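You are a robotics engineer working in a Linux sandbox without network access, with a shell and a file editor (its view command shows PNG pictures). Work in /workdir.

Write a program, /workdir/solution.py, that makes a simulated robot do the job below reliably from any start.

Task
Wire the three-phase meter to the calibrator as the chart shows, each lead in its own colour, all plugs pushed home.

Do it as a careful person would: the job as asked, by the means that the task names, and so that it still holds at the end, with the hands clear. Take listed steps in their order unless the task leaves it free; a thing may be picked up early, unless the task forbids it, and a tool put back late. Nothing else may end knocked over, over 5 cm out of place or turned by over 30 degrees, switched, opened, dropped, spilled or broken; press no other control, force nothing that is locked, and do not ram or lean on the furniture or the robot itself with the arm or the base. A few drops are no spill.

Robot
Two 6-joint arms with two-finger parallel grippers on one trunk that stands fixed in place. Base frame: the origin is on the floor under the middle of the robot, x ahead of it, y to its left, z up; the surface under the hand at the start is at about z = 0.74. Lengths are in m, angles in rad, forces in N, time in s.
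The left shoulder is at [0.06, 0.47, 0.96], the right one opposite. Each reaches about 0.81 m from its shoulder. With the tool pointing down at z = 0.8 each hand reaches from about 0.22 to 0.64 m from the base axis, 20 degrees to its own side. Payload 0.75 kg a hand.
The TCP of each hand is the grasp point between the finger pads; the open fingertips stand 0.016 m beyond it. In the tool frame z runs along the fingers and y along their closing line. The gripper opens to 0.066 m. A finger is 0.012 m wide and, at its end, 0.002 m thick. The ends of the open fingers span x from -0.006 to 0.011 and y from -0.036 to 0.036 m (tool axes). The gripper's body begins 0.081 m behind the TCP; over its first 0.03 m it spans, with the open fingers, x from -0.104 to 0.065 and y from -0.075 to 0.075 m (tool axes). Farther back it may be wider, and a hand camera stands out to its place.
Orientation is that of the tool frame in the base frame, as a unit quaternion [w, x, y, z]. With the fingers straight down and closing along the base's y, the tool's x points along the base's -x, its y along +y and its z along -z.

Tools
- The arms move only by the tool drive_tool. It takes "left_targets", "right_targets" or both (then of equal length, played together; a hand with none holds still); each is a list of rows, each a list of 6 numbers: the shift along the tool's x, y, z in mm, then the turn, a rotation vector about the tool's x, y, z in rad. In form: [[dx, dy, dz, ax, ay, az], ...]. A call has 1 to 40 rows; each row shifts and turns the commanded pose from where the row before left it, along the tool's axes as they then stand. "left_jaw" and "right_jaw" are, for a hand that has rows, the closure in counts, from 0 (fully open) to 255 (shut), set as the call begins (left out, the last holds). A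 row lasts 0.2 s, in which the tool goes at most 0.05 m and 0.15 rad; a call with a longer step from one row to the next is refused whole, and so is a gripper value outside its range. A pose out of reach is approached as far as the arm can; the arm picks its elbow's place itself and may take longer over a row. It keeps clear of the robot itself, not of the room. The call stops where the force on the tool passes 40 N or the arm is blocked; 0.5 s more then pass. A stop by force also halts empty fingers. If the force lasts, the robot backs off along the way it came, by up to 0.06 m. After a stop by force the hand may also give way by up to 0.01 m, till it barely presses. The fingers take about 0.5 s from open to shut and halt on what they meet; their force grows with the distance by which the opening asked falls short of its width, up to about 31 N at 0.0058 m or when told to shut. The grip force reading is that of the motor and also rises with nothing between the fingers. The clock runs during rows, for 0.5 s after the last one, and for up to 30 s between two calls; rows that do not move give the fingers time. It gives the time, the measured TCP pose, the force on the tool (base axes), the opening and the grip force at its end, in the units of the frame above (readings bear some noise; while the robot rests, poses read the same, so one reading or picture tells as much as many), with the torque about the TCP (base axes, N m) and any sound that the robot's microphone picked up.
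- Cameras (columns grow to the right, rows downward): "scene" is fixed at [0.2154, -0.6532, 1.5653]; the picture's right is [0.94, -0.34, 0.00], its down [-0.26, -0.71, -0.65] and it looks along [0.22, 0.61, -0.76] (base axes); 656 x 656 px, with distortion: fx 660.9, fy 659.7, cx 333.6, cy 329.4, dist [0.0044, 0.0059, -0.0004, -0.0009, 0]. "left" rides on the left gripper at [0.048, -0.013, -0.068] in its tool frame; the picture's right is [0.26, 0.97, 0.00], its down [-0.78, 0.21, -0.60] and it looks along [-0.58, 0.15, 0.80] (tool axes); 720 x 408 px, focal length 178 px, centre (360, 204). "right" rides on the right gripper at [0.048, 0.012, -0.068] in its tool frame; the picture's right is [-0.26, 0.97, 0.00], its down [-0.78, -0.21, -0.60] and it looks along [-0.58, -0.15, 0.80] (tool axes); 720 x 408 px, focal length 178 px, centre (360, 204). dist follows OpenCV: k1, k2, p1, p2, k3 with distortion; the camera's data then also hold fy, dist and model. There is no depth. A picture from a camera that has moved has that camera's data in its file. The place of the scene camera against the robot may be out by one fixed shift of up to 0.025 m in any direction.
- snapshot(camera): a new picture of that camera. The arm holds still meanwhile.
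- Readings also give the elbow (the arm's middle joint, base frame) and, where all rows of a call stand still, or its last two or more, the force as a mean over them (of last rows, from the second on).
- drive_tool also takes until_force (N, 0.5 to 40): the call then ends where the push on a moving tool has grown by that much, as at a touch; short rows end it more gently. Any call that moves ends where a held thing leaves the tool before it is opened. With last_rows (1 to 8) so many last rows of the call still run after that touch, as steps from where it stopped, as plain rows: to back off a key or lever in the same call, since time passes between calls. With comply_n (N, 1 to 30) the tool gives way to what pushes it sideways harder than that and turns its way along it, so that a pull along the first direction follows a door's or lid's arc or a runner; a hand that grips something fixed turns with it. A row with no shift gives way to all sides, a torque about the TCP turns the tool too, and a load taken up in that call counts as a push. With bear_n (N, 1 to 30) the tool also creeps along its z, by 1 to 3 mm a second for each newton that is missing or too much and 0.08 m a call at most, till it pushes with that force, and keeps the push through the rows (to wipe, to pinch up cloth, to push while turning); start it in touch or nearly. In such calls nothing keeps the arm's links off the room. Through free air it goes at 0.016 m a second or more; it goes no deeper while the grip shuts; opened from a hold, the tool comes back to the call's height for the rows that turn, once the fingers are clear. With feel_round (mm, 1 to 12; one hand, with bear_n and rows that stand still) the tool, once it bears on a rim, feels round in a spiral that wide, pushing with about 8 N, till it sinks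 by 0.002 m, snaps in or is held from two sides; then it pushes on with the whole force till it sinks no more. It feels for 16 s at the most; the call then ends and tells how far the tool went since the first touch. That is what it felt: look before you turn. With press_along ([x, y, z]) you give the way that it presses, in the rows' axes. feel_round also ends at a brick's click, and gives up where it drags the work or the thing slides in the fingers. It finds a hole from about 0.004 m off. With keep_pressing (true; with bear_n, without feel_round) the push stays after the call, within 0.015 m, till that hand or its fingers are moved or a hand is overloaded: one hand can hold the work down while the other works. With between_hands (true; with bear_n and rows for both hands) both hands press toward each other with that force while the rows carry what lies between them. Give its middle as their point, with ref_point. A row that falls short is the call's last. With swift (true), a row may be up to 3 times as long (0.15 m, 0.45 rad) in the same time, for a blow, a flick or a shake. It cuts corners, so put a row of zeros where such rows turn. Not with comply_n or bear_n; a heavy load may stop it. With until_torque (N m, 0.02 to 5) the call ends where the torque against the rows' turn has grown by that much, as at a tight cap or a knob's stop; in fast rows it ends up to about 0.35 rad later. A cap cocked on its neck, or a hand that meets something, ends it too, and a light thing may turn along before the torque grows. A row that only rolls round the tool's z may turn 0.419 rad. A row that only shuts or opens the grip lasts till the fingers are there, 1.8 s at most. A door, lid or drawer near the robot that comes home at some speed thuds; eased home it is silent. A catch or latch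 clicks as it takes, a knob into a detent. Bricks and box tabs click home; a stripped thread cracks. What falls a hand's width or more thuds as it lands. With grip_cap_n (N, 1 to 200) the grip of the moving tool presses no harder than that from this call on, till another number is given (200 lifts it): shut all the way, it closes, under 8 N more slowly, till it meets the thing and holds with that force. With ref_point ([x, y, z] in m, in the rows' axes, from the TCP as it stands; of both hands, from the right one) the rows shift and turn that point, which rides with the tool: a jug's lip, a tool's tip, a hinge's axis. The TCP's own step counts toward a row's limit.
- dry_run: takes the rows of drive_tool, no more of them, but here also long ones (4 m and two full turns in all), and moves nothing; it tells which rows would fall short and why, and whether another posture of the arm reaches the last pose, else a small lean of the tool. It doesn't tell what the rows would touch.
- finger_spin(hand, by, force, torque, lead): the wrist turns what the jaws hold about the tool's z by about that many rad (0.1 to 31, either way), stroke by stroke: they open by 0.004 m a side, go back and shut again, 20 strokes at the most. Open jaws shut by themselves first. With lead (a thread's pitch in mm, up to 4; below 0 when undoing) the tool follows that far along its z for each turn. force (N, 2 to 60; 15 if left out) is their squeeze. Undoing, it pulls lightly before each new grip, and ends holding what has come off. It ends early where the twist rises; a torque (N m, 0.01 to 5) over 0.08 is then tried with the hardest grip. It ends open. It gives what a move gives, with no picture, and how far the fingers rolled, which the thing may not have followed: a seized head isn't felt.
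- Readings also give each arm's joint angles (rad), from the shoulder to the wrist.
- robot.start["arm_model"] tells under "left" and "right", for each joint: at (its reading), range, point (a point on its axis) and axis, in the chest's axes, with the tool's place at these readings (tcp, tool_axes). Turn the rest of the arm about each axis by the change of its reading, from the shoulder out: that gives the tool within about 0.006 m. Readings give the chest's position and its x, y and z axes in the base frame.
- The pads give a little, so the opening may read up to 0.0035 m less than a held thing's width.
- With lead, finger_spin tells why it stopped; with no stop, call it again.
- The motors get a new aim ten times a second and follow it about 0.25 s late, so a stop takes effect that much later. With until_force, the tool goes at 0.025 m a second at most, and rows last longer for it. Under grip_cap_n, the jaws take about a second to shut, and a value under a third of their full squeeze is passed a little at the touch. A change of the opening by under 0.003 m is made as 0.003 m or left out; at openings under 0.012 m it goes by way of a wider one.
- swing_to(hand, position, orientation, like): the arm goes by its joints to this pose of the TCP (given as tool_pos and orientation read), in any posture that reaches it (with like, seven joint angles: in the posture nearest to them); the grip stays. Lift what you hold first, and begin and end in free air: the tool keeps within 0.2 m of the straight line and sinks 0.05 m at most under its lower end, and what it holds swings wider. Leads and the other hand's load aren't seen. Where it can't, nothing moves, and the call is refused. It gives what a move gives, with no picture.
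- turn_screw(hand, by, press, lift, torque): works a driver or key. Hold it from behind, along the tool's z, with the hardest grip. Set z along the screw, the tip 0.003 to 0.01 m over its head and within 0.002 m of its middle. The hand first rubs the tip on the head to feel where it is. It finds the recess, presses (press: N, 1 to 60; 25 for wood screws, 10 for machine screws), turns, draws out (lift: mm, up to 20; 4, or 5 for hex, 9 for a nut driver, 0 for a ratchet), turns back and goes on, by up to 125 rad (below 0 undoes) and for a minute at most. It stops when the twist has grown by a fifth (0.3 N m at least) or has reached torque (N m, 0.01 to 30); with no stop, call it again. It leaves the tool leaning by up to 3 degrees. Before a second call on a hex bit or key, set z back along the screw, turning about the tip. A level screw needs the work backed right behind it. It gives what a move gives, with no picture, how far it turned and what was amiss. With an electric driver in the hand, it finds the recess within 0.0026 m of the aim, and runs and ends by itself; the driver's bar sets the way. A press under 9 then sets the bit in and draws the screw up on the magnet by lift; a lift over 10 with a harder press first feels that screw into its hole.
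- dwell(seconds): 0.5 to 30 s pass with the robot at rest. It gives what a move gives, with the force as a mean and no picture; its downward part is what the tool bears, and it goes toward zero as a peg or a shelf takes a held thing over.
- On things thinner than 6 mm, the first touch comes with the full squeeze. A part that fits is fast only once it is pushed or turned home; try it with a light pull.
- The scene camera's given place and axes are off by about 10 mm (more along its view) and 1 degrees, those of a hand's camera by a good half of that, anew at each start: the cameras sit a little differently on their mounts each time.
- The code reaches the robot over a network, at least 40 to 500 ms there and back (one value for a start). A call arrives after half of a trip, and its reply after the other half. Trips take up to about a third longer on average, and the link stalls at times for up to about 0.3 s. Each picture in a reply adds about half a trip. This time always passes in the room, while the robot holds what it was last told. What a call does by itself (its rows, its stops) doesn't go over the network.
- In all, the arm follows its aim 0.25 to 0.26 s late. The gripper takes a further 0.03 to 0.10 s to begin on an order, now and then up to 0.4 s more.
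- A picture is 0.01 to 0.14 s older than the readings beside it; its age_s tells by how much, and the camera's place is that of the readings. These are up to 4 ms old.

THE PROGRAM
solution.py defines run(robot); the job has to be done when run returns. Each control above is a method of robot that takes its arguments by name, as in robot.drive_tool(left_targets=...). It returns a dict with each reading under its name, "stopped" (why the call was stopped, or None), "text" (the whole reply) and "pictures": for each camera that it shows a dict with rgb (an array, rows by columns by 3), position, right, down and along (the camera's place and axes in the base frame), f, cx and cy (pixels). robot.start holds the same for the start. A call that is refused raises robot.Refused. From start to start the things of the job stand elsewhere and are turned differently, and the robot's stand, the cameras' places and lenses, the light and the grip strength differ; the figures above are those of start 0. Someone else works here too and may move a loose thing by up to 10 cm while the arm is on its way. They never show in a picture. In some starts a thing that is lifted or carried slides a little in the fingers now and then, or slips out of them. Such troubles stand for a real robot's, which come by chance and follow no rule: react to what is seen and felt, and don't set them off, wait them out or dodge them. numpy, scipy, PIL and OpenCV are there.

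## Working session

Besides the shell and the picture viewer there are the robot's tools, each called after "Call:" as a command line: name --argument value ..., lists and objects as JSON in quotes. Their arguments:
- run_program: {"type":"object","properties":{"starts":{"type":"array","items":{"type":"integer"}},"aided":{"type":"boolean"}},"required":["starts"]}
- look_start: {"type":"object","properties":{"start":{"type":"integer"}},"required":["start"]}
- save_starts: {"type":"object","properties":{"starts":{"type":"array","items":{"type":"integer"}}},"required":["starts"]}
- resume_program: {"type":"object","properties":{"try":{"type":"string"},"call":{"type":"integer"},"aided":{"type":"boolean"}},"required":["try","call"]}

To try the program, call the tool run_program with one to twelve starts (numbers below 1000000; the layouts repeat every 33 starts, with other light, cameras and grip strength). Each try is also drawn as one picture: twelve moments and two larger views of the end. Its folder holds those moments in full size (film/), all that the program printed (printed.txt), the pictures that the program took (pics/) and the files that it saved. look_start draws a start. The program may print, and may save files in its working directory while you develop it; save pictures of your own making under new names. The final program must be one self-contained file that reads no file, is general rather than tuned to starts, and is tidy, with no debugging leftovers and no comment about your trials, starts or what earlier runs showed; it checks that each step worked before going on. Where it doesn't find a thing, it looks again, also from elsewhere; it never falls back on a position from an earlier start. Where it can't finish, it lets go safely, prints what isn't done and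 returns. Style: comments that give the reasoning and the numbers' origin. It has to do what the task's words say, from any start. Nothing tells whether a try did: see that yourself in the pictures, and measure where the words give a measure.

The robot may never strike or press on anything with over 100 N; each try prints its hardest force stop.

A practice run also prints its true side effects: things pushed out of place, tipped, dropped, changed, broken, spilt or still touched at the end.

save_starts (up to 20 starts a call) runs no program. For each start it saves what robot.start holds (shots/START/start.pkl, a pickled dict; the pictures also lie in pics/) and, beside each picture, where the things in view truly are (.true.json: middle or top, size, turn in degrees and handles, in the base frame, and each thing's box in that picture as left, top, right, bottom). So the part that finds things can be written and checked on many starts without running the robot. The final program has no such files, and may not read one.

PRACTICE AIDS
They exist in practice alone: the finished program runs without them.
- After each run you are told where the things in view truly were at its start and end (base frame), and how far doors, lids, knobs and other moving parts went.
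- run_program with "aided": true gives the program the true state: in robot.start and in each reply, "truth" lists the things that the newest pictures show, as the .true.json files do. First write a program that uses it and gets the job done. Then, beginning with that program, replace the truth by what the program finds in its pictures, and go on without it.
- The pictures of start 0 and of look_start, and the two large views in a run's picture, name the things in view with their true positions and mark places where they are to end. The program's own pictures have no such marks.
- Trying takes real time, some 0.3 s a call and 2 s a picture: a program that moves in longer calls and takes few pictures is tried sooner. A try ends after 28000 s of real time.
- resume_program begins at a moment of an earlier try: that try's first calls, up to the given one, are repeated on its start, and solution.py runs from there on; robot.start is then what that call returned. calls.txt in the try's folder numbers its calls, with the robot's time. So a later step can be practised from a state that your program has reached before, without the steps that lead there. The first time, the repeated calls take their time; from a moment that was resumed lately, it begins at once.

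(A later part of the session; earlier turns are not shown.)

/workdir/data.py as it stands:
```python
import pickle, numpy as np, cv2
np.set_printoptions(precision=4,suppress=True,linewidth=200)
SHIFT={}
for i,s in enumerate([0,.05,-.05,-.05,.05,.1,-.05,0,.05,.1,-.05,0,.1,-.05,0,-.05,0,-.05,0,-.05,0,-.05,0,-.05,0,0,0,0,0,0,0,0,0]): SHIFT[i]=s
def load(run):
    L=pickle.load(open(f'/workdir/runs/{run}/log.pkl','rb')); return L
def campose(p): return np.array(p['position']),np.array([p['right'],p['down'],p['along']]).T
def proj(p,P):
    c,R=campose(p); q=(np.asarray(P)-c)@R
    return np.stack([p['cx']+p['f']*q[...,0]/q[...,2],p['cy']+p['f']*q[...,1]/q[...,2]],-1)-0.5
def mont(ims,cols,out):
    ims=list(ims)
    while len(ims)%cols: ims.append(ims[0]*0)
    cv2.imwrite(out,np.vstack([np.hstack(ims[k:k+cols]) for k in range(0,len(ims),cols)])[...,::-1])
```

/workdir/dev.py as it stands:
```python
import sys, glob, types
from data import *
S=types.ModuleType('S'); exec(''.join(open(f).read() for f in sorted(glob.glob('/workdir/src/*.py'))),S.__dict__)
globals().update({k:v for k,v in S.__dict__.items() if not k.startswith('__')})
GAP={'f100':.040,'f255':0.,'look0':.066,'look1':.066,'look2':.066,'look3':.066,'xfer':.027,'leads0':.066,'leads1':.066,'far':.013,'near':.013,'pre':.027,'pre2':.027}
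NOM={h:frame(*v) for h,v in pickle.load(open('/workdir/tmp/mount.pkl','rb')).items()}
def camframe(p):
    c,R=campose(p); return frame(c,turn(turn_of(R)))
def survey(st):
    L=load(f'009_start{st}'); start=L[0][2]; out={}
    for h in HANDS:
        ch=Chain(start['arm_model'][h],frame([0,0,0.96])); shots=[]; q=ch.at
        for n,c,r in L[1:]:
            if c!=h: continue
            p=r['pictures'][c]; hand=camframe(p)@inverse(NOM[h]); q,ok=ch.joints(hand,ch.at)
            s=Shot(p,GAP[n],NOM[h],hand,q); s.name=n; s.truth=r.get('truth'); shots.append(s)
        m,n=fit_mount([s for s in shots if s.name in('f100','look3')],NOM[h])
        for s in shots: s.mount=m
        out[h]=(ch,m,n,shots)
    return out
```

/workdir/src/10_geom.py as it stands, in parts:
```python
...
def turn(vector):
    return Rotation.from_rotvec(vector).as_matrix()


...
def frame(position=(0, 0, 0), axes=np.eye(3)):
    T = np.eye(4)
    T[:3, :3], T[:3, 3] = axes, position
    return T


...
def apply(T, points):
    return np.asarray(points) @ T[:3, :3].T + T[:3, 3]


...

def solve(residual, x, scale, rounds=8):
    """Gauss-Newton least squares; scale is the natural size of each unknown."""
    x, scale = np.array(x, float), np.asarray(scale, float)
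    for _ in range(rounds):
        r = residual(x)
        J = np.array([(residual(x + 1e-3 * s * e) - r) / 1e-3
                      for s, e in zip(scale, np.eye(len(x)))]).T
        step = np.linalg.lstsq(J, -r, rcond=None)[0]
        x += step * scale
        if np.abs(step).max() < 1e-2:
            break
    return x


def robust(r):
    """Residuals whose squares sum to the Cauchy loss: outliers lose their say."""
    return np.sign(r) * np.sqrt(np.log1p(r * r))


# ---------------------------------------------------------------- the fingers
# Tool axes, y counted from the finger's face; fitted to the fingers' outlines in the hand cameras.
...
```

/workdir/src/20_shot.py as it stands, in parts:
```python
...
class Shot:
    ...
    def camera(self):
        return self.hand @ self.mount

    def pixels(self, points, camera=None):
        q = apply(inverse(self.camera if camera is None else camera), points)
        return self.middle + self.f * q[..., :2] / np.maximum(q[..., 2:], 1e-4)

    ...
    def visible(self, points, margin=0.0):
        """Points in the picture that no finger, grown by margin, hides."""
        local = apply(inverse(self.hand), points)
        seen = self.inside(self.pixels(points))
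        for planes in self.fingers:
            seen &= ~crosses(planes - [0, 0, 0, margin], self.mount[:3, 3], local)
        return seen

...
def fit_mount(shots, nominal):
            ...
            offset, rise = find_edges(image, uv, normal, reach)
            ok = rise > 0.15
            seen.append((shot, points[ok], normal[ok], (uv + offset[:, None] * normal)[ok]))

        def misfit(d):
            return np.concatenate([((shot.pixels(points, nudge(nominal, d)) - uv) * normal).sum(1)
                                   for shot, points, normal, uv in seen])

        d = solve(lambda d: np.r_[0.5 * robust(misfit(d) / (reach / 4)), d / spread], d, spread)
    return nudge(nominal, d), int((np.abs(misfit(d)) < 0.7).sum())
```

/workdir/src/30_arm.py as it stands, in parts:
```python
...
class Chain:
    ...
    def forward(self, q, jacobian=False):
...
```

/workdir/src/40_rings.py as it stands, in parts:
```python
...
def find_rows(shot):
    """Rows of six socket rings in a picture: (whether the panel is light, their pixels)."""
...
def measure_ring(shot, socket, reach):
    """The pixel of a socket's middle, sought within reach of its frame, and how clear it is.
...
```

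```bash
cd /workdir && cat solution.py; cat mont.py zoom.py vis0.py; ls tmp runs/009_start1 runs/009_start1/pics | head -120
```

```text
import numpy as np, time, pickle, cv2
from scipy.spatial.transform import Rotation as Rot
np.set_printoptions(precision=4,suppress=True,linewidth=200)
DOWN=np.diag([-1.,1.,-1.])
def pose(r,h):
    q=r[h+'_orientation']
    return np.array(r[h+'_tool_pos']),Rot.from_quat([q[1],q[2],q[3],q[0]]).as_matrix()
def ori(tilt=0,yaw=0,roll=0):
    return (Rot.from_euler('z',yaw,degrees=True)*Rot.from_euler('x',roll,degrees=True)*Rot.from_euler('y',-tilt,degrees=True)).as_matrix()@DOWN
def rows(p0,R0,p1,R1,step=0.03,turn=0.1,n=None):
    rv=Rot.from_matrix(R0.T@R1).as_rotvec()
    if n is None: n=max(1,int(np.ceil(max(np.linalg.norm(p1-p0)/step,np.linalg.norm(rv)/turn))))
    out=[];R=R0
    for k in range(n):
        out.append([float(v) for v in np.r_[R.T@(p1-p0)/n*1000,rv/n]])
        R=R@Rot.from_rotvec(rv/n).as_matrix()
    return out
class Bot:
    def __init__(s,robot):
        s.r=robot; s.last=robot.start; s.cmd={h:pose(robot.start,h) for h in('left','right')}; s.log=[]
    def go(s,h,p,R=None,step=0.03,turn=0.1,hold=0,**kw):
        p0,R0=s.cmd[h]; p=np.array(p,float); R=R0 if R is None else R
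        rw=rows(p0,R0,p,R,step,turn)+[[0.]*6]*hold
        t=time.time()
        r=s.r.drive_tool(**{h+'_targets':rw},**kw)
        s.cmd[h]=(p,R); s.last=r
        pm,Rm=pose(r,h)
        if r['stopped'] or np.linalg.norm(pm-p)>0.015: print('go',h,p,'err mm',(pm-p)*1000,'deg',np.degrees(Rot.from_matrix(Rm@R.T).as_rotvec()),'F',r[h+'_wrist_force'],'w',r[h+'_grip_width'],r['stopped'],'t',r['time_s'],list(r.get('pictures',{})),round(time.time()-t,2))
        return r
    def snap(s,c,name=None):
        t=time.time()
        r=s.r.snapshot(camera=c)
        s.log.append((name,c,r))
        pass
        return r
    def save(s):
        pickle.dump([(n,c,{k:({cc:dict(pp) for cc,pp in v.items()} if k=='pictures' else v) for k,v in r.items()}) for n,c,r in s.log],open('log.pkl','wb'))
def settle(b,h,p,R,n=4,tol=0.0006,**kw):
    p=np.array(p,float)
    for k in range(n):
        pm,Rm=pose(b.last,h)
        e=p-pm; er=Rot.from_matrix(R@Rm.T).as_rotvec()
        print('   settle err',e*1000,np.degrees(er))
        if np.linalg.norm(e)<tol: break
        pc,Rc=b.cmd[h]
        b.go(h,pc+e,Rot.from_rotvec(er).as_matrix()@Rc,**kw)
def truth(r,name):
    for t in r.get('truth',[]):
        if name in t['name']: print('   T',t)
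class Arm:
    def __init__(s,m):
        k=[0,1,3,4,5,6]
        s.at=np.array(m['at'])[k]; s.pt=np.array(m['point'])[k]+[0,0,0.96]
        s.ax=np.array(m['axis'])[k]; s.ax/=np.linalg.norm(s.ax,axis=1)[:,None]
        s.tcp=np.array(m['tcp'])+[0,0,0.96]; s.R=Rot.from_matrix(np.array(m['tool_axes']).T).as_matrix()
    def fk(s,q):
        R=np.eye(3);t=np.zeros(3);A=[];P=[]
        for i in range(6):
            A.append(R@s.ax[i]);P.append(R@s.pt[i]+t)
            Q=Rot.from_rotvec(s.ax[i]*(q[i]-s.at[i])).as_matrix()
            t=t+R@(s.pt[i]-Q@s.pt[i]);R=R@Q
        p=R@s.tcp+t;A=np.array(A);P=np.array(P)
        return p,R@s.R,np.vstack([np.cross(A,p-P).T,A.T])
    def ik(s,p,R,q):
        q=np.array(q,float)
        for _ in range(30):
            p0,R0,J=s.fk(q)
            e=np.r_[p-p0,Rot.from_matrix(R@R0.T).as_rotvec()]
            if np.abs(e).max()<1e-7:break
            d=np.linalg.solve(J.T@J+1e-6*np.eye(6),J.T@e); q+=d/max(1,np.abs(d).max()/0.3)
        return q
def joints(r,h): return np.array(r[h+'_joint angles'])[[0,1,3,4,5,6]]
def run(robot):
    b=Bot(robot)
    import builtins; pr=print
    sh=[t['centre'][1] for t in robot.start['truth'] if t['name']=='black lead' or t['name']=='blue lead'][0]
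    sh=sh-0.297 if sh>0 else sh+0.437
    b.log.append(('start',None,robot.start))
    for h,s in (('right',-1),('left',1)):
        b.go(h,[0.33,0.33*s,1.02],ori(10))
    for h,s in (('right',-1),('left',1)):
        def v(name,p,R,jaw=None):
            kw={} if jaw is None else {h+'_jaw':jaw}
            b.go(h,p,R,step=0.04,turn=0.13,**kw); b.snap(h,name)
        v('look0',[0.40,0.10*s,0.95],ori(45),0)
        v('look1',[0.40,0.10*s,0.88],ori(30))
        v('look2',[0.42,0.0,0.86],ori(45))
        v('look3',[0.48,0.12*s,0.95],ori(15))
        v('f100',[0.40,0.12*s,0.88],ori(0),100)
        v('f255',[0.40,0.12*s,0.88],ori(0),255)
        ys=[-0.255,-0.16,-0.095,-0.048,0.016,0.112]
        ys=[y+sh for y in ys if (y+sh)*s>-0.012]
        for y in (ys if s<0 else ys[::-1]):
            v('far',[0.455,y,0.80],ori(20,roll=0 if abs(y)>0.03 else -8*s),205)
            v('near',[0.485,y,0.797],ori(20,roll=0 if abs(y)>0.03 else -8*s))
        v('xfer',[0.36,0.0,0.80],ori(20,yaw=60),150)
        v('xfer',[0.36,0.0,0.80],ori(20,yaw=-60),150)
        b.go(h,[0.40,0.15*s,0.92],ori(10))
        yl=(-0.381 if s<0 else 0.241)+sh
        v('leads0',[0.48,yl,0.92],ori(10),0)
        v('leads1',[0.56,yl,0.86],ori(10),0)
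        for y in ((-0.367,-0.423) if s<0 else (0.227,0.283)):
            v('pre',[0.55,y+sh,0.81],ori(20),150)
            v('pre2',[0.552,y+sh,0.788],ori(20),150)
            b.go(h,[0.55,y+sh,0.81])
        b.go(h,[0.45,yl,0.93],ori(10))
        b.go(h,[0.33,0.33*s,1.02],ori(10),**{h+'_jaw':0})
    b.save()
import sys, cv2, numpy as np
# usage: mont.py out cols scale rot files...
out,cols,sc,rot=sys.argv[1],int(sys.argv[2]),float(sys.argv[3]),int(sys.argv[4])
ims=[]
for f in sys.argv[5:]:
    im=cv2.imread(f)
    if rot and im.shape[0]==408: im=im[::-1,::-1].copy()
    im=cv2.resize(im,None,fx=sc,fy=sc,interpolation=cv2.INTER_CUBIC if sc>1 else cv2.INTER_AREA)
    cv2.putText(im,f.split('/')[-1],(3,14),0,0.5,(0,255,255),1)
    ims.append(im)
H=max(i.shape[0] for i in ims);W=max(i.shape[1] for i in ims)
ims=[cv2.copyMakeBorder(i,0,H-i.shape[0],0,W-i.shape[1],0) for i in ims]
while len(ims)%cols: ims.append(ims[0]*0)
cv2.imwrite(out,np.vstack([np.hstack(ims[k:k+cols]) for k in range(0,len(ims),cols)]))
import sys, cv2, numpy as np
# usage: zoom.py out cols scale x0 y0 x1 y1 files... (coords in the upright (180 deg turned) hand picture)
out,cols,sc=sys.argv[1],int(sys.argv[2]),float(sys.argv[3])
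x0,y0,x1,y1=map(int,sys.argv[4:8])
ims=[]
for f in sys.argv[8:]:
    im=cv2.imread(f)
    if im.shape[0]==408: im=im[::-1,::-1]
    im=cv2.resize(im[y0:y1,x0:x1],None,fx=sc,fy=sc,interpolation=cv2.INTER_CUBIC)
    cv2.putText(im,f.split('/')[-1],(3,14),0,0.5,(0,255,255),1)
    ims.append(im)
while len(ims)%cols: ims.append(ims[0]*0)
cv2.imwrite(out,np.vstack([np.hstack(ims[k:k+cols]) for k in range(0,len(ims),cols)]))
import numpy as np, cv2
from scipy.spatial.transform import Rotation as Rot
def sample(img,uv):
    sh=uv.shape[:-1]; m=uv.reshape(-1,2).astype(np.float32); n=len(m); pad=(-n)%512
    m=np.vstack([m,np.zeros((pad,2),np.float32)]).reshape(-1,512,2)
    o=cv2.remap(img,m,None,cv2.INTER_LINEAR,borderMode=cv2.BORDER_REPLICATE)
    return o.reshape((-1,)+img.shape[2:])[:n].reshape(sh+img.shape[2:])
def edges(img,uv,n,reach):
    s=np.arange(-reach-1.5,reach+1.51,0.5); t=n[:,::-1]*[1,-1]
    pts=uv[:,None]+s[None,:,None]*n[:,None]
    prof=sum(sample(img,pts+k*t[:,None]) for k in(-1,0,1))/3
    step=prof[:,4:]-prof[:,:-4]; s=s[2:-2]
    w=step*np.exp(-0.5*(s/(1.2*reach))**2)
    k=np.clip(np.argmax(w,1),1,len(s)-2); i=np.arange(len(k))
    a,b,c=step[i,k-1],step[i,k],step[i,k+1]
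    d=np.clip(0.5*(a-c)/np.minimum(a-2*b+c,-1e-6),-1,1)
    return s[k]+0.5*d,b
runs/009_start1:
calls.txt
film
film.png
log.pkl
pics
printed.txt
solution.py

runs/009_start1/pics:
000_left.json
000_left.png
000_right.json
000_right.png
000_scene.json
000_scene.png
005_right.json
005_right.png
007_right.json
007_right.png
009_right.json
009_right.png
012_right.json
012_right.png
014_right.json
014_right.png
016_right.json
016_right.png
019_right.json
019_right.png
021_right.json
021_right.png
023_right.json
023_right.png
025_right.json
025_right.png
028_right.json
028_right.png
030_right.json
030_right.png
032_right.json
032_right.png
034_right.json
034_right.png
037_right.json
037_right.png
039_right.json
039_right.png
043_right.json
043_right.png
045_right.json
045_right.png
048_right.json
048_right.png
050_right.json
050_right.png
053_right.json
053_right.png
056_right.json
056_right.png
062_left.json
062_left.png
064_left.json
064_left.png
067_left.json
067_left.png
069_left.json
069_left.png
071_left.json
071_left.png
074_left.json
074_left.png
076_left.json
076_left.png
078_left.json
078_left.png
080_left.json
080_left.png
083_left.json
083_left.png
085_left.json
085_left.png
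087_left.json
087_left.png
090_left.json
090_left.png
092_left.json
092_left.png
096_left.json
096_left.png
098_left.json
098_left.png
101_left.json
101_left.png
103_left.json
103_left.png
106_left.json
106_left.png
109_left.json
109_left.png

tmp:
a.png
charts.png
crop.py
f.py
f2.py
f3.py
f4.py
f5.py
finger.pkl
finger2.pkl
m0.png
m1.png
m2.png
m3.png
m4.png
mount.pkl
ov.py
t1.py
```

View /workdir/start0/pics/000_scene.png

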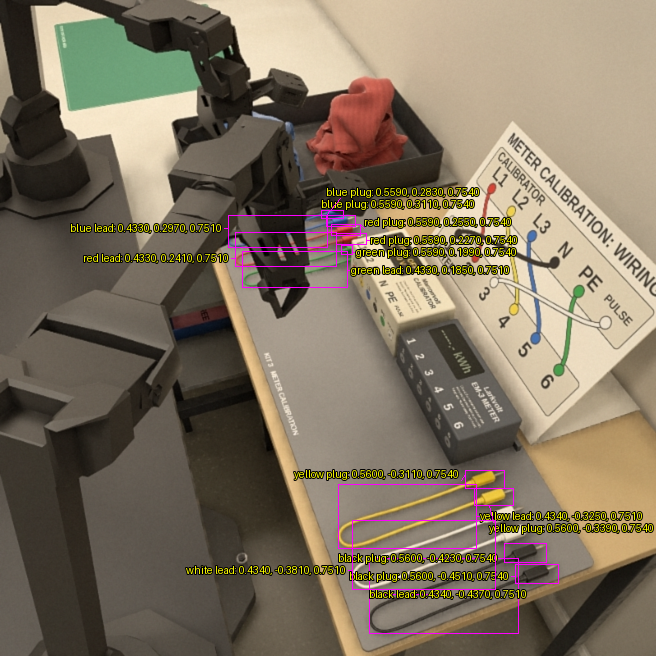

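```bash
cd /workdir && rm -f tmp/a.png && P=runs/009_start1/pics && python mont.py tmp/a.png 2 1 1 $P/005_right.png $P/009_right.png $P/021_right.png $P/039_right.png $P/045_right.png $P/050_right.png
```

```text
(no output)
```

View /workdir/tmp/a.png

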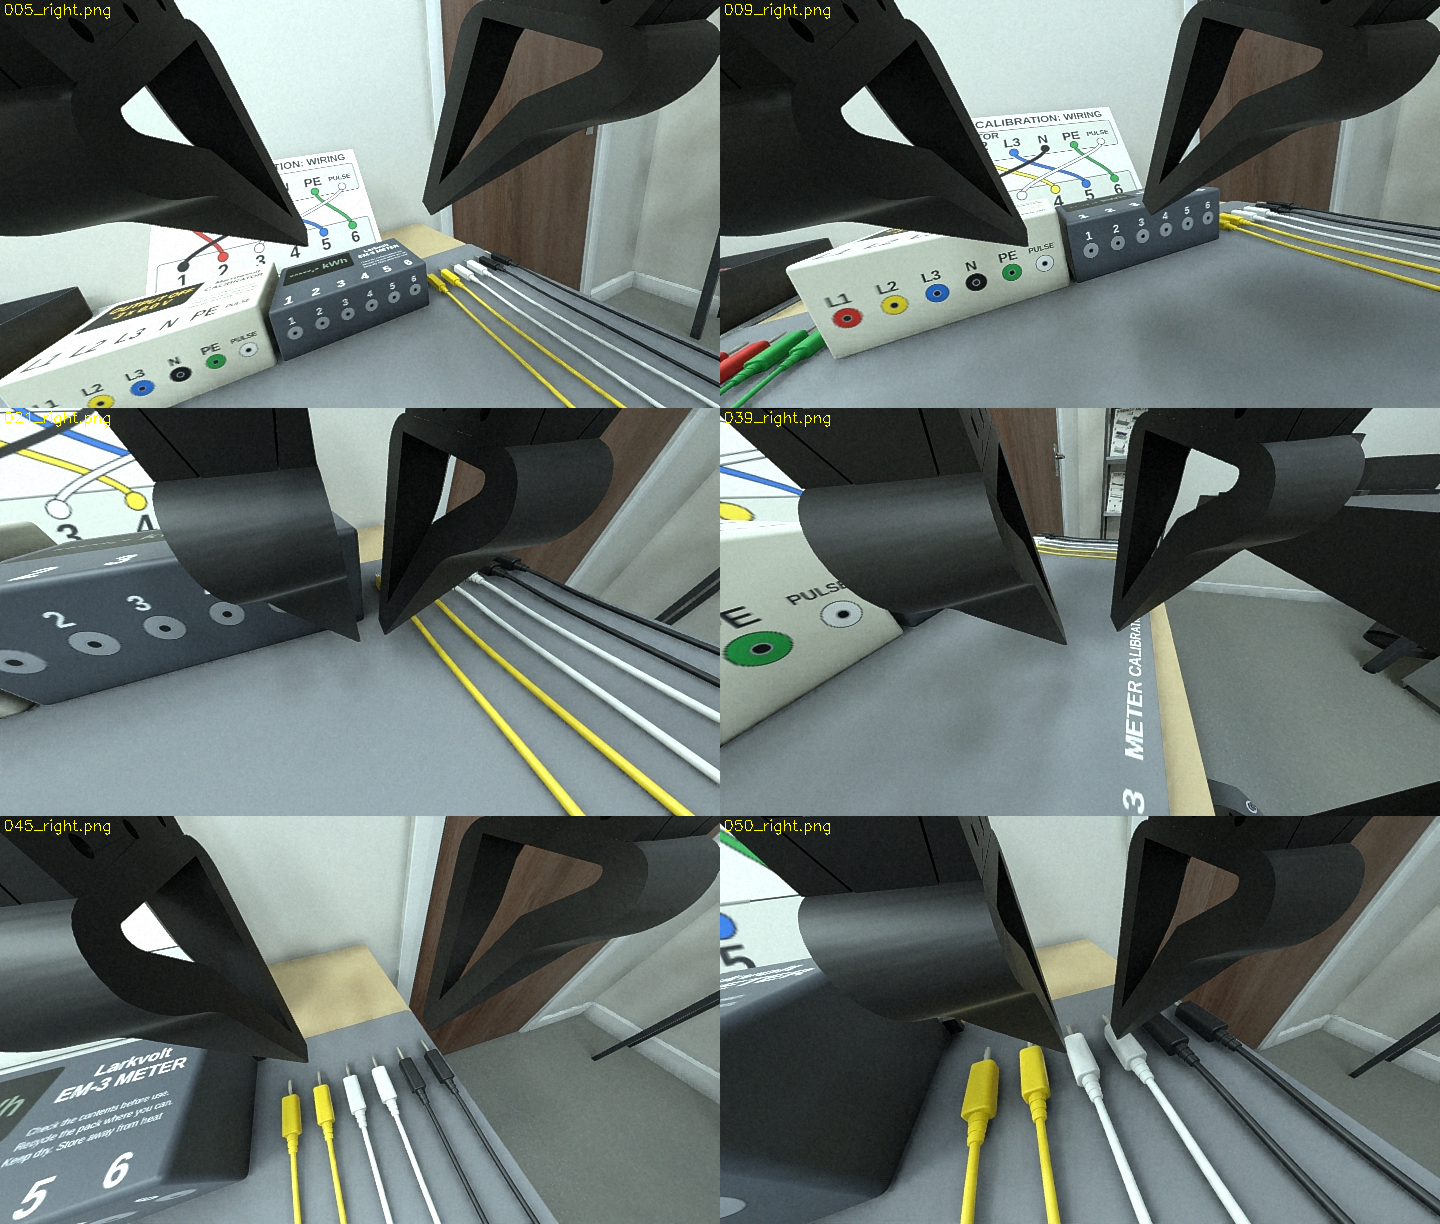

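```bash
cd /workdir && rm -f tmp/a.png && ls runs/004_start0/pics/*.png runs/006_start0/pics/*.png runs/008_start0/pics/*.png | xargs -n1 basename | tr '\n' ' '; python - <<'E'
from data import *
for run in ('004_start0','006_start0','007_start0','008_start0'):
    try:
        L=load(run); print(run,[(i,n,c) for i,(n,c,r) in enumerate(L)])
    except Exception as e: print(run,e)
E
cat runs/004_start0/calls.txt | cut -c1-100 | tail -45
```

```text
000_left.png 000_right.png 000_scene.png 003_left.png 006_left.png 008_left.png 010_left.png 012_left.png 016_right.png 018_right.png 020_right.png 023_right.png 025_right.png 033_right.png 040_right.png 044_right.png 045_scene.png 047_right.png 049_right.png 051_right.png 054_right.png 060_right.png 061_scene.png 063_scene.png 066_right.png 068_right.png 070_right.png 073_right.png 075_right.png 077_right.png 079_right.png 081_right.png 084_right.png 086_right.png 088_right.png 090_right.png 092_right.png 095_right.png 097_right.png 099_right.png 101_right.png 104_right.png 106_right.png 108_right.png 110_right.png 112_right.png 115_right.png 117_right.png 119_right.png 004_start0 [(0, 'jl0', 'left'), (1, 'jl100', 'left'), (2, 'jl180', 'left'), (3, 'jl205', 'left'), (4, 'jl255', 'left'), (5, 'jr0', 'right'), (6, 'jr100', 'right'), (7, 'jr180', 'right'), (8, 'jr205', 'right'), (9, 'jr255', 'right'), (10, 'pre', 'right'), (11, 'pre2', 'right'), (12, 'pre3', 'right'), (13, 'pre3', 'scene'), (14, 'grip', 'right'), (15, 'lift', 'right'), (16, 'back', 'right'), (17, 'front', 'right'), (18, 'front2', 'right'), (19, 'end', 'scene')]
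006_start0 [(0, None, 'right'), (1, None, 'right'), (2, None, 'right'), (3, None, 'right'), (4, None, 'right'), (5, None, 'right'), (6, None, 'right'), (7, None, 'right')]
007_start0 [(0, None, 'right'), (1, None, 'right'), (2, None, 'right'), (3, None, 'right'), (4, None, 'right'), (5, None, 'right'), (6, None, 'scene'), (7, None, 'right'), (8, None, 'right'), (9, None, 'right'), (10, None, 'right'), (11, None, 'right')]
008_start0 [(0, '0.001', 'right'), (1, '-0.009', 'right'), (2, '-0.014', 'right'), (3, '-0.019', 'right'), (4, '0.005', 'right'), (5, '-0.009', 'right'), (6, '-0.014', 'right'), (7, '-0.019', 'right'), (8, '0.014', 'right'), (9, '-0.009', 'right'), (10, '-0.014', 'right'), (11, '-0.019', 'right'), (12, '-0.023', 'right'), (13, '-0.027', 'right'), (14, '-0.031', 'right'), (15, '-0.035', 'right')]
11 9.9 s snapshot
12 11.7 s drive_tool
13 12.9 s drive_tool
14 13.0 s snapshot
15 14.4 s drive_tool
16 14.5 s snapshot
17 15.9 s drive_tool
18 16.0 s snapshot
19 17.3 s drive_tool
20 17.4 s snapshot
21 18.6 s drive_tool
22 18.7 s snapshot
23 20.5 s drive_tool
24 21.9 s drive_tool
25 22.7 s drive_tool
26 23.5 s drive_tool
27 24.3 s drive_tool
28 25.1 s drive_tool
29 25.1 s snapshot
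30 26.1 s drive_tool
31 26.9 s drive_tool
32 27.8 s drive_tool
33 28.6 s drive_tool
34 29.5 s drive_tool
35 29.6 s snapshot
36 30.4 s drive_tool
37 31.2 s drive_tool
38 32.0 s drive_tool
39 32.1 s snapshot
40 32.2 s snapshot
41 33.7 s drive_tool
42 33.8 s snapshot
43 34.8 s drive_tool
44 34.9 s snapshot
45 36.3 s drive_tool
46 36.4 s snapshot
47 38.1 s drive_tool
48 38.1 s snapshot
49 39.0 s drive_tool
50 39.8 s drive_tool
51 40.6 s drive_tool
52 41.4 s drive_tool
53 42.2 s drive_tool
54 42.3 s snapshot
55 42.4 s snapshot
```

```bash
cd /workdir && rm -f tmp/a.png && P=runs/004_start0/pics && python zoom.py tmp/a.png 3 2 240 130 480 400 $P/044_right.png $P/047_right.png $P/049_right.png $P/054_right.png $P/060_right.png runs/006_start0/pics/$(ls runs/006_start0/pics | grep png | tail -1)
```

```text
(no output)
```

View /workdir/tmp/a.png

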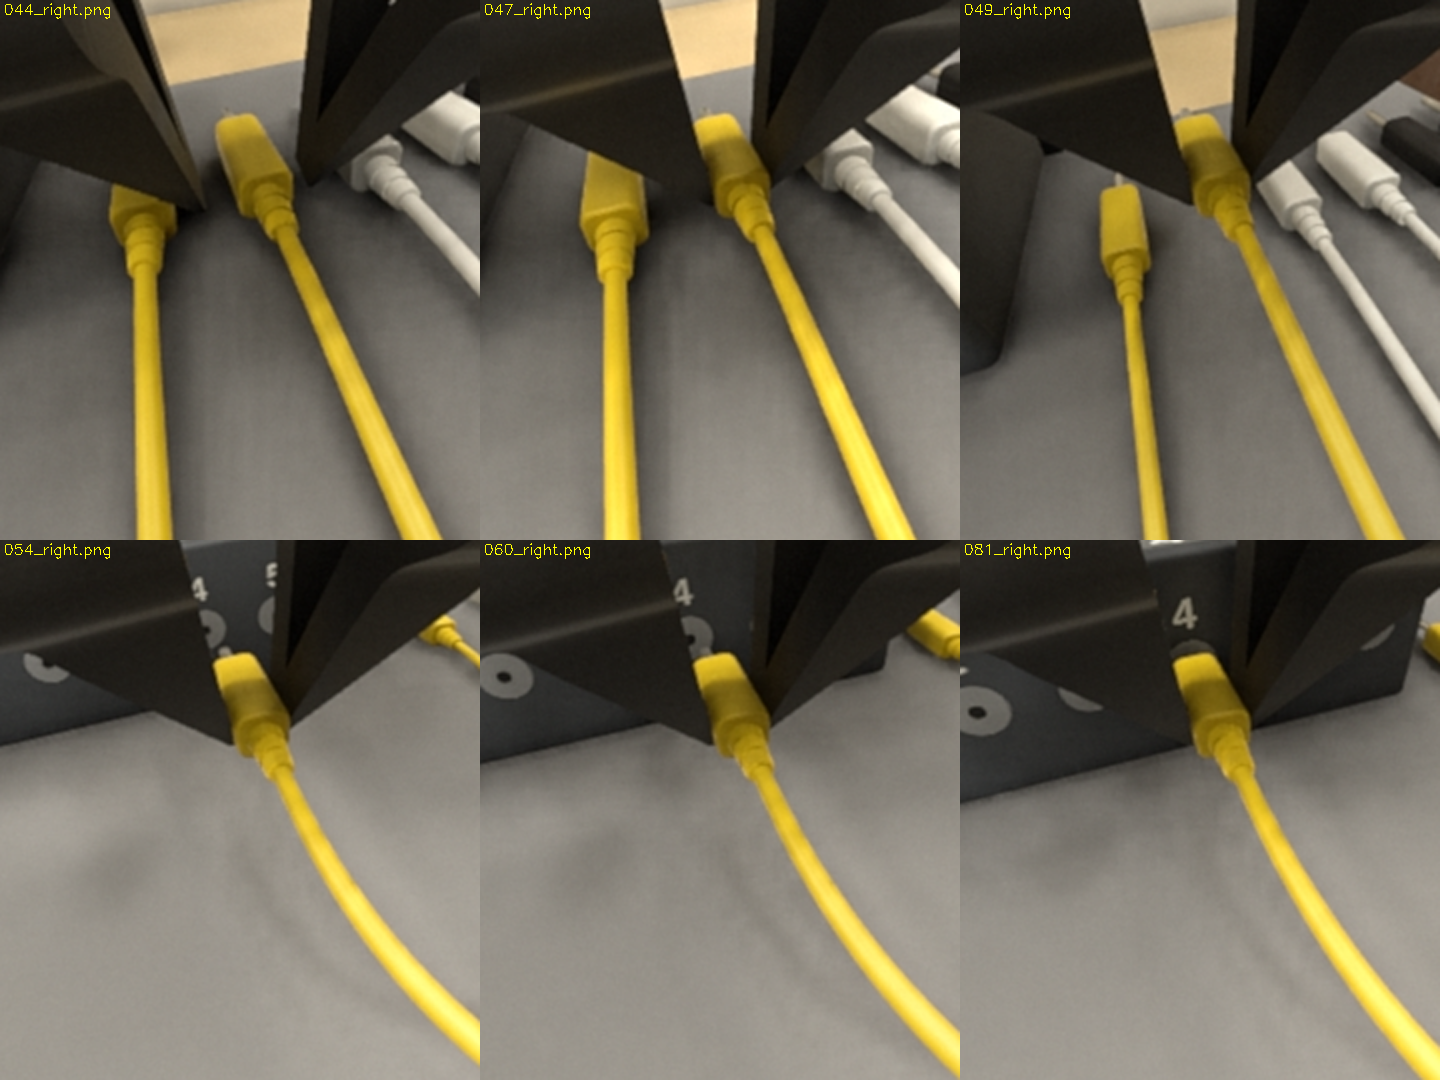

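```bash
cd /workdir && cat > tmp/ba.py <<'E'
import sys; sys.path.insert(0,'/workdir')
from dev import *
import time
def unit(p): return frame(p[:3],turn([0,0,p[3]]))
def run(st):
    sv=survey(st); sh=SHIFT[st]; out={}
    for h in HANDS:
        ch,m,n,shots=sv[h]
        s=[s for s in shots if s.name=='look2'][0]
        rows=find_rows(s)
        light=[uv for l,uv in rows if l]; dark=[uv for l,uv in rows if not l]
        light=max(light,key=lambda uv:np.linalg.norm(uv[0]-uv[-1])); dark=dark[0]
        U=[frame([0.524,0.032+sh,0.784]),frame([0.524,-0.175+sh,0.784])]
        obs=[(s,u,k,uv[k]) for u,uv in enumerate((light,dark)) for k in range(6)]
        def res(x,obs):
            r=[];cache={}
            for s,u,k,uv in obs:
                if id(s) not in cache: cache[id(s)]=ch.forward(s.joints+x[:6])@s.mount
                r.append(s.pixels(apply(U[u],SOCKETS[k])+(x[6:9] if u==0 else x[9:12]),cache[id(s)])-uv)
            return np.ravel(r)
        sc=np.array([.03]*6+[.003]*6)
        x=solve(lambda x:np.r_[res(x,obs)/.5,x/sc],np.zeros(12),sc)
        for reach in (10,5,3):
            obs=[]
            for s in shots:
                s.hand=ch.forward(s.joints+x[:6])
                for u in(0,1):
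                    for k in range(6):
                        p=apply(U[u],SOCKETS[k])+(x[6:9] if u==0 else x[9:12])
                        d=p-s.camera[:3,3]
                        if d[0]<0.3*np.linalg.norm(d) or not s.visible(p[None])[0]: continue
                        uv,q=measure_ring(s,frame(p),reach*MM)
                        if uv is not None and q>0.55: obs.append((s,u,k,uv))
            x=solve(lambda x:np.r_[robust(res(x,obs)/1.),x/sc],x,sc)
        r=res(x,obs).reshape(-1,2)
        print(st,h,len(obs),'rms',np.sqrt((r**2).mean()).round(2),'med',np.median(np.abs(r)).round(2),'dq deg',np.degrees(x[:6]).round(1),'du',(x[6:]*1000).round(1))
        out[h]=[(shots.index(s),s.name,u,k,uv) for s,u,k,uv in obs]
        if len(sys.argv)>2:
            for i,s in enumerate(shots):
                rr=np.array([e for e,o in zip(r,obs) if o[0] is s])
                if len(rr): print('   ',i,s.name,len(rr),rr.mean(0).round(2),rr.std(0).round(2))
    pickle.dump(out,open(f'/workdir/tmp/obs{st}.pkl','wb'))
for st in map(int,sys.argv[1].split(',')):
    t=time.time(); run(st); print(time.time()-t)
E
python tmp/ba.py 1 v; python tmp/ba.py 3,5,7,13,20
```

```text
1 left 32 rms 1.26 med 0.55 dq deg [ 0.1  1.1 -2.8  0.7  1.1  1.1] du [ 2.5 -0.9  2.3  1.  -1.3 -0.6]
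    0 look0 10 [-0.21  0.2 ] [0.79 0.53]
    2 look2 12 [ 0.02 -0.04] [0.91 0.56]
    4 f100 2 [-2.43  1.06] [2.24 0.72]
    5 f255 2 [-2.49  1.  ] [2.26 0.69]
    6 far 3 [ 2.26 -0.14] [0.4  0.22]
    7 near 3 [ 0.13 -1.9 ] [0.5  0.26]
1 right 78 rms 0.94 med 0.5 dq deg [-1.3  0.1 -0.8  2.8  4.1 -0.9] du [-5.4  3.4 -0.  -5.8  0.1  0.6]
    0 look0 10 [-0.07  0.69] [0.54 0.52]
    1 look1 11 [-0.29  0.47] [0.18 0.52]
    2 look2 12 [-0.06 -0.77] [0.32 0.4 ]
    3 look3 3 [1.26 0.88] [0.23 0.14]
    4 f100 4 [-0.25  1.14] [0.04 0.16]
    5 f255 5 [0.01 2.14] [0.41 0.17]
    6 far 3 [-0.09  0.24] [0.43 0.26]
    7 near 4 [ 0.37 -0.42] [0.8  0.27]
    8 far 3 [-0.06 -0.05] [0.63 0.19]
    9 near 3 [-0.18 -0.63] [0.42 0.05]
    10 far 4 [0.03 0.09] [0.42 0.29]
    11 near 3 [ 0.32 -0.8 ] [0.32 0.16]
    12 far 3 [-0.27  0.02] [0.23 0.22]
    13 near 4 [ 0.02 -0.64] [0.41 0.28]
    14 xfer 4 [-1.75 -0.  ] [1.15 2.76]
    15 xfer 2 [ 1.1  -1.84] [0.2  0.38]
15.406740188598633
3 left 53 rms 0.85 med 0.29 dq deg [-0.2  0.1 -0.5  0.9 -0.3 -0.4] du [ 0.7 -0.6  0.5 -0.9 -1.8  1. ]
3 right 0 rms nan med nan dq deg [-0.  0. -0. -0. -0. -0.] du [0. 0. 0. 0. 0. 0.]
16.76275134086609
5 left 53 rms 0.81 med 0.29 dq deg [-0.4  0.2 -0.8  1.3  1.3 -1.6] du [-1.5  0.7  0.   0.6 -1.7 -0.5]
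5 right 99 rms 0.94 med 0.43 dq deg [ 0.6  0.2 -0.3 -1.1 -0.9  1.7] du [ 1.5  4.6 -2.3  4.1  3.  -2.1]
14.327330112457275
7 left 70 rms 1.04 med 0.48 dq deg [ 0.4  0.2 -0.2 -0.2 -0.5  0.7] du [-0.4  0.  -1.1 -1.7 -1.7 -0.4]
7 right 49 rms 0.74 med 0.45 dq deg [-0.2 -0.3  0.4  1.7 -1.7  1.5] du [ 4.2  5.7 -3.6  4.3  2.7 -3.5]
13.454982042312622
13 left 68 rms 1.04 med 0.4 dq deg [ 1.4  0.5 -0.3 -4.4  0.6  0.1] du [-3.5  3.5 -1.6 -5.1  1.7 -0.1]
13 right 75 rms 0.95 med 0.47 dq deg [ 0.4  0.7 -0.9 -1.2  1.7  2.3] du [-0.9  3.1 -2.2 -1.8 -1.  -2.1]
14.767236948013306
20 left 56 rms 1.0 med 0.45 dq deg [-0.6 -0.2  0.3  2.6 -0.8  2.1] du [ 1.4 -1.4 -2.9 -0.8 -3.  -1.7]
20 right 80 rms 0.92 med 0.55 dq deg [ 1.1  0.3 -0.1 -1.5 -2.1 -0.3] du [ 5.4  5.7 -4.4  5.3  2.5 -4. ]
15.014646768569946/workdir/tmp/ba.py:36: RuntimeWarning: Mean of empty slice.
  print(st,h,len(obs),'rms',np.sqrt((r**2).mean()).round(2),'med',np.median(np.abs(r)).round(2),'dq deg',np.degrees(x[:6]).round(1),'du',(x[6:]*1000).round(1))
numpy/_core/_methods.py:144: RuntimeWarning: invalid value encountered in scalar divide
  ret = ret.dtype.type(ret / rcount)
numpy/_core/fromnumeric.py:3860: RuntimeWarning: Mean of empty slice.
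  return _methods._mean(a, axis=axis, dtype=dtype,
```

```bash
cd /workdir && cat > tmp/dbg.py <<'E'
import sys; sys.path.insert(0,'/workdir')
from dev import *
sv=survey(3)
ch,m,n,shots=sv['right']
s=[s for s in shots if s.name=='look2'][0]
for l,uv in find_rows(s): print(l,uv.round(0).tolist())
print(m,n)
cv2.imwrite('/workdir/tmp/a.png',s.rgb[::-1,::-1,::-1])
E
rm -f tmp/a.png; python tmp/dbg.py
```

```text
False [[246.0, 174.0], [223.0, 179.0], [201.0, 183.0], [180.0, 188.0], [160.0, 192.0], [141.0, 196.0]]
True [[416.0, 138.0], [387.0, 143.0], [360.0, 149.0], [333.0, 156.0], [307.0, 160.0], [283.0, 166.0]]
[[-0.2554 -0.7849 -0.5645  0.0548]
 [ 0.9668 -0.2067 -0.15    0.0122]
 [ 0.0011 -0.5841  0.8117 -0.0691]
 [ 0.      0.      0.      1.    ]] 183[ WARN:0@0.827] global loadsave.cpp:1063 imwrite_ Unsupported depth image for selected encoder is fallbacked to CV_8U.
```

View /workdir/tmp/a.png

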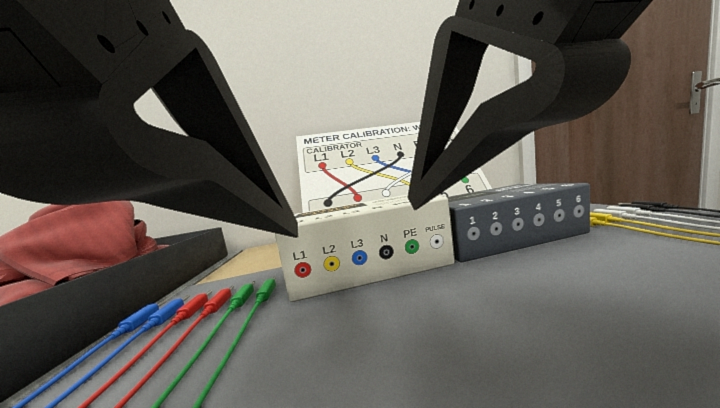

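```bash
cd /workdir && cat > tmp/dbg.py <<'E'
import sys; sys.path.insert(0,'/workdir')
from dev import *
sv=survey(3)
ch,m,n,shots=sv['right']
print(ch.at,ch.limits.T)
for s in shots[:6]: print(s.name,s.joints,s.hand[:3,3],np.abs(ch.forward(s.joints)-s.hand).max())
s=shots[2]
print(s.pixels(SOCKETS+[0.524,0.032-.05,.784]).round(0).tolist())
L=load('009_start3'); print([ (t['name'],t['centre']) for t in L[0][2]['truth']])
E
python tmp/dbg.py
```

```text
[0.6995 0.0929 1.4832 0.0012 1.5865 0.6955] [[-3.0543 -1.8151  0.0349 -3.0543 -1.8326 -3.0543]
 [ 3.0543  1.2217  3.1067  3.0543  2.1991  3.0543]]
look0 [ 1.0731  0.3277  1.7095 -0.9122  0.907   1.5857] [ 0.4022 -0.1011  0.9487] 5.387480129983441e-08
look1 [ 1.0005  0.4446  1.6584 -0.6141  0.8416  1.3728] [ 0.3991 -0.1004  0.8806] 5.360023674905179e-10
look2 [ 1.1336  0.7662  1.27   -0.9058  0.9535  1.6208] [ 0.4207 -0.0014  0.8586] 2.7416201737046064e-06
look3 [ 0.7617  0.586   1.1438 -0.1926  1.2522  0.8038] [ 0.4788 -0.1208  0.9358] 7.851099359523772e-08
f100 [ 0.7942  0.5701  1.3629 -0.0017  1.2218  0.7967] [ 0.4037 -0.1208  0.8744] 1.2563656603958862e-07
f255 [ 0.7943  0.5696  1.3636 -0.0006  1.2222  0.7966] [ 0.4033 -0.1208  0.8744] 1.23922301531465e-07
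[[424.0, 144.0], [395.0, 151.0], [366.0, 158.0], [340.0, 164.0], [314.0, 170.0], [290.0, 176.0]]
[('red lead', [0.434, 0.191, 0.751]), ('red plug', [0.559, 0.205, 0.754]), ('red plug', [0.559, 0.177, 0.754]), ('yellow lead', [0.434, -0.375, 0.751]), ('yellow plug', [0.559, -0.361, 0.754]), ('yellow plug', [0.559, -0.389, 0.754]), ('blue lead', [0.434, 0.247, 0.751]), ('blue plug', [0.559, 0.261, 0.754]), ('blue plug', [0.559, 0.233, 0.754]), ('black lead', [0.434, -0.487, 0.751]), ('black plug', [0.559, -0.473, 0.754]), ('black plug', [0.559, -0.501, 0.754]), ('green lead', [0.434, 0.135, 0.751]), ('green plug', [0.559, 0.149, 0.754]), ('green plug', [0.559, 0.121, 0.754]), ('white lead', [0.434, -0.431, 0.751])]
```

```bash
cd /workdir && sed -i 's/^            x=solve(lambda x:np.r_\[robust/            print(reach,len(obs),np.degrees(x[:6]),x[6:]) if len(sys.argv)>2 else 0\n            x=solve(lambda x:np.r_[robust/' tmp/ba.py && python tmp/ba.py 3 v 2>&1 | grep -v "^    "
```

```text
/workdir/tmp/ba.py:37: RuntimeWarning: Mean of empty slice.
  print(st,h,len(obs),'rms',np.sqrt((r**2).mean()).round(2),'med',np.median(np.abs(r)).round(2),'dq deg',np.degrees(x[:6]).round(1),'du',(x[6:]*1000).round(1))
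numpy/_core/_methods.py:144: RuntimeWarning: invalid value encountered in scalar divide
  ret = ret.dtype.type(ret / rcount)
numpy/_core/fromnumeric.py:3860: RuntimeWarning: Mean of empty slice.
  return _methods._mean(a, axis=axis, dtype=dtype,
10 24 [-0.4804  0.6498  0.1402  0.6544 -1.2011  0.4956] [-0.0028  0.0005  0.0096  0.0026 -0.0008 -0.0091]
5 57 [-0.1428  0.0229 -0.3035  0.7875 -0.3492 -0.3629] [-0.0001  0.0003  0.0005 -0.0011 -0.002   0.0001]
3 53 [-0.1557  0.0875 -0.4828  0.9078 -0.2959 -0.3857] [ 0.0007 -0.0008  0.0006 -0.0009 -0.0022  0.0009]
3 left 53 rms 0.85 med 0.29 dq deg [-0.2  0.1 -0.5  0.9 -0.3 -0.4] du [ 0.7 -0.6  0.5 -0.9 -1.8  1. ]
10 136 [ 0.769  -0.0772 -0.6596 -1.5207  0.8055 -1.2557] [ 0.0001  0.0007 -0.0004 -0.0004 -0.0018  0.    ]
5 1 [  4.9912  -8.4907  -0.0919  16.4475   2.1201 -12.1244] [ 0.0056  0.0079 -0.0097 -0.009  -0.008   0.0087]
3 0 [ 0.2464  0.8056  0.0271  0.3359 -0.5731 -0.0645] [ 0.     -0.      0.     -0.0002 -0.0002  0.0004]
3 right 0 rms nan med nan dq deg [-0.  0. -0. -0. -0. -0.] du [0. 0. 0. 0. 0. 0.]
16.932847261428833
```

```bash
cd /workdir && python - <<'E'
import re
s=open('src/10_geom.py').read()
a=s.index('def solve('); b=s.index('# ---------------------------------------------------------------- the fingers')
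s=s[:a]+'''def solve(misfit, spread, x=None, rounds=10, doubt=3.0):
    """Least squares for unknowns that are expected within about spread of zero.

    misfit is in units of its noise; beyond doubt a measurement loses its say (Cauchy weights)."""
    spread = np.asarray(spread, float)
    x = np.zeros(len(spread)) if x is None else np.array(x, float)
    for _ in range(rounds):
        r = misfit(x)
        J = np.array([(misfit(x + 1e-3 * d) - r) / 1e-3 for d in np.diag(spread)])
        weighted = J / (1 + (r / doubt) ** 2)
        step = -np.linalg.solve(weighted @ J.T + np.eye(len(x)), weighted @ r + x / spread)
        x += step * spread
        if np.abs(step).max() < 0.01:
            break
    return x


'''+s[b:]
open('src/10_geom.py','w').write(s)
s=open('src/20_shot.py').read()
s=s.replace("d = solve(lambda d: np.r_[0.5 * robust(misfit(d) / (reach / 4)), d / spread], d, spread)","d = solve(lambda d: misfit(d) / (reach / 2), spread, d, doubt=0.5)")
open('src/20_shot.py','w').write(s)
s=open('tmp/ba.py').read()
s=s.replace("x=solve(lambda x:np.r_[res(x,obs)/.5,x/sc],np.zeros(12),sc)","x=solve(lambda x:res(x,obs)/.5,sc,doubt=100)")
s=s.replace("x=solve(lambda x:np.r_[robust(res(x,obs)/1.),x/sc],x,sc)","x=solve(lambda x:res(x,obs)/1.,sc,x,doubt=2,rounds=20)")
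s=s.replace("for reach in (10,5,3)","for reach in (10,6,5)")
s=s.replace("out[h]=[(shots.index(s),s.name,u,k,uv) for s,u,k,uv in obs]","out[h]=dict(obs=[(shots.index(s),s.name,u,k,uv) for s,u,k,uv in obs],q=[s.joints for s in shots],mount=m,model=load(f'009_start{st}')[0][2]['arm_model'][h],f=s.f,middle=s.middle,x=x)")
open('tmp/ba.py','w').write(s)
E
(python tmp/ba.py 1,3,5 & python tmp/ba.py 7,13,20; wait)
```

```text
7 left 74 rms 0.97 med 0.56 dq deg [ 0.2  0.2 -0.3 -0.3 -0.6  0.6] du [ 1.6  1.  -1.4  0.4 -1.4 -0.8]
7 right 72 rms 0.95 med 0.62 dq deg [-0.4 -0.2  0.4  1.8 -2.1  1.2] du [ 5.4  6.1 -4.   5.3  3.3 -4.5]
13.899972915649414
13 left 71 rms 1.0 med 0.67 dq deg [ 1.   0.6 -0.  -4.6  0.5  0.2] du [ 0.6  7.7 -5.2 -0.2  4.9 -4.5]
13 right 91 rms 1.0 med 0.75 dq deg [ 0.2  0.6 -0.6 -1.3  1.6  2.4] du [-0.9  1.4 -2.9 -1.7 -2.  -3. ]
15.37608528137207
20 left 74 rms 1.19 med 0.59 dq deg [-0.6 -0.2  0.4  2.5 -1.   2. ] du [ 1.5 -1.9 -2.8 -0.9 -3.5 -1.8]
20 right 85 rms 0.89 med 0.66 dq deg [ 0.6  0.5 -0.4 -1.5 -2.1 -0.7] du [ 9.5  4.  -3.7  9.8  1.2 -3.5]
14.860838174819946
1 left 51 rms 6.21 med 0.39 dq deg [ 0.2  0.4 -0.5 -1.   0.   3.9] du [ 4.   4.3 -2.9  3.   1.7 -2.4]
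1 right 94 rms 0.95 med 0.66 dq deg [-1.3  0.2 -0.9  2.8  4.  -0.8] du [-5.2  3.4  0.7 -5.2  0.6  1. ]
16.537119150161743
3 left 60 rms 1.09 med 0.56 dq deg [-0.4  0.  -0.3  0.8 -0.4 -0.3] du [ 3.8  1.5 -0.7  3.  -1.3 -1. ]
3 right 147 rms 0.7 med 0.38 dq deg [ 0.9  0.4 -0.3 -3.1  0.4  0.2] du [ 2.2  0.9 -1.9  2.4 -1.7 -1.9]
17.422205924987793
5 left 66 rms 1.17 med 0.64 dq deg [-0.2  0.1 -0.5  1.1  1.  -1.6] du [-1.2 -0.7 -0.8 -1.2 -4.  -0.6]
5 right 102 rms 0.95 med 0.52 dq deg [ 0.4  0.1 -0.2 -1.1 -1.   1.7] du [ 4.7  2.4 -2.3  6.   0.4 -2. ]
14.860259532928467
```

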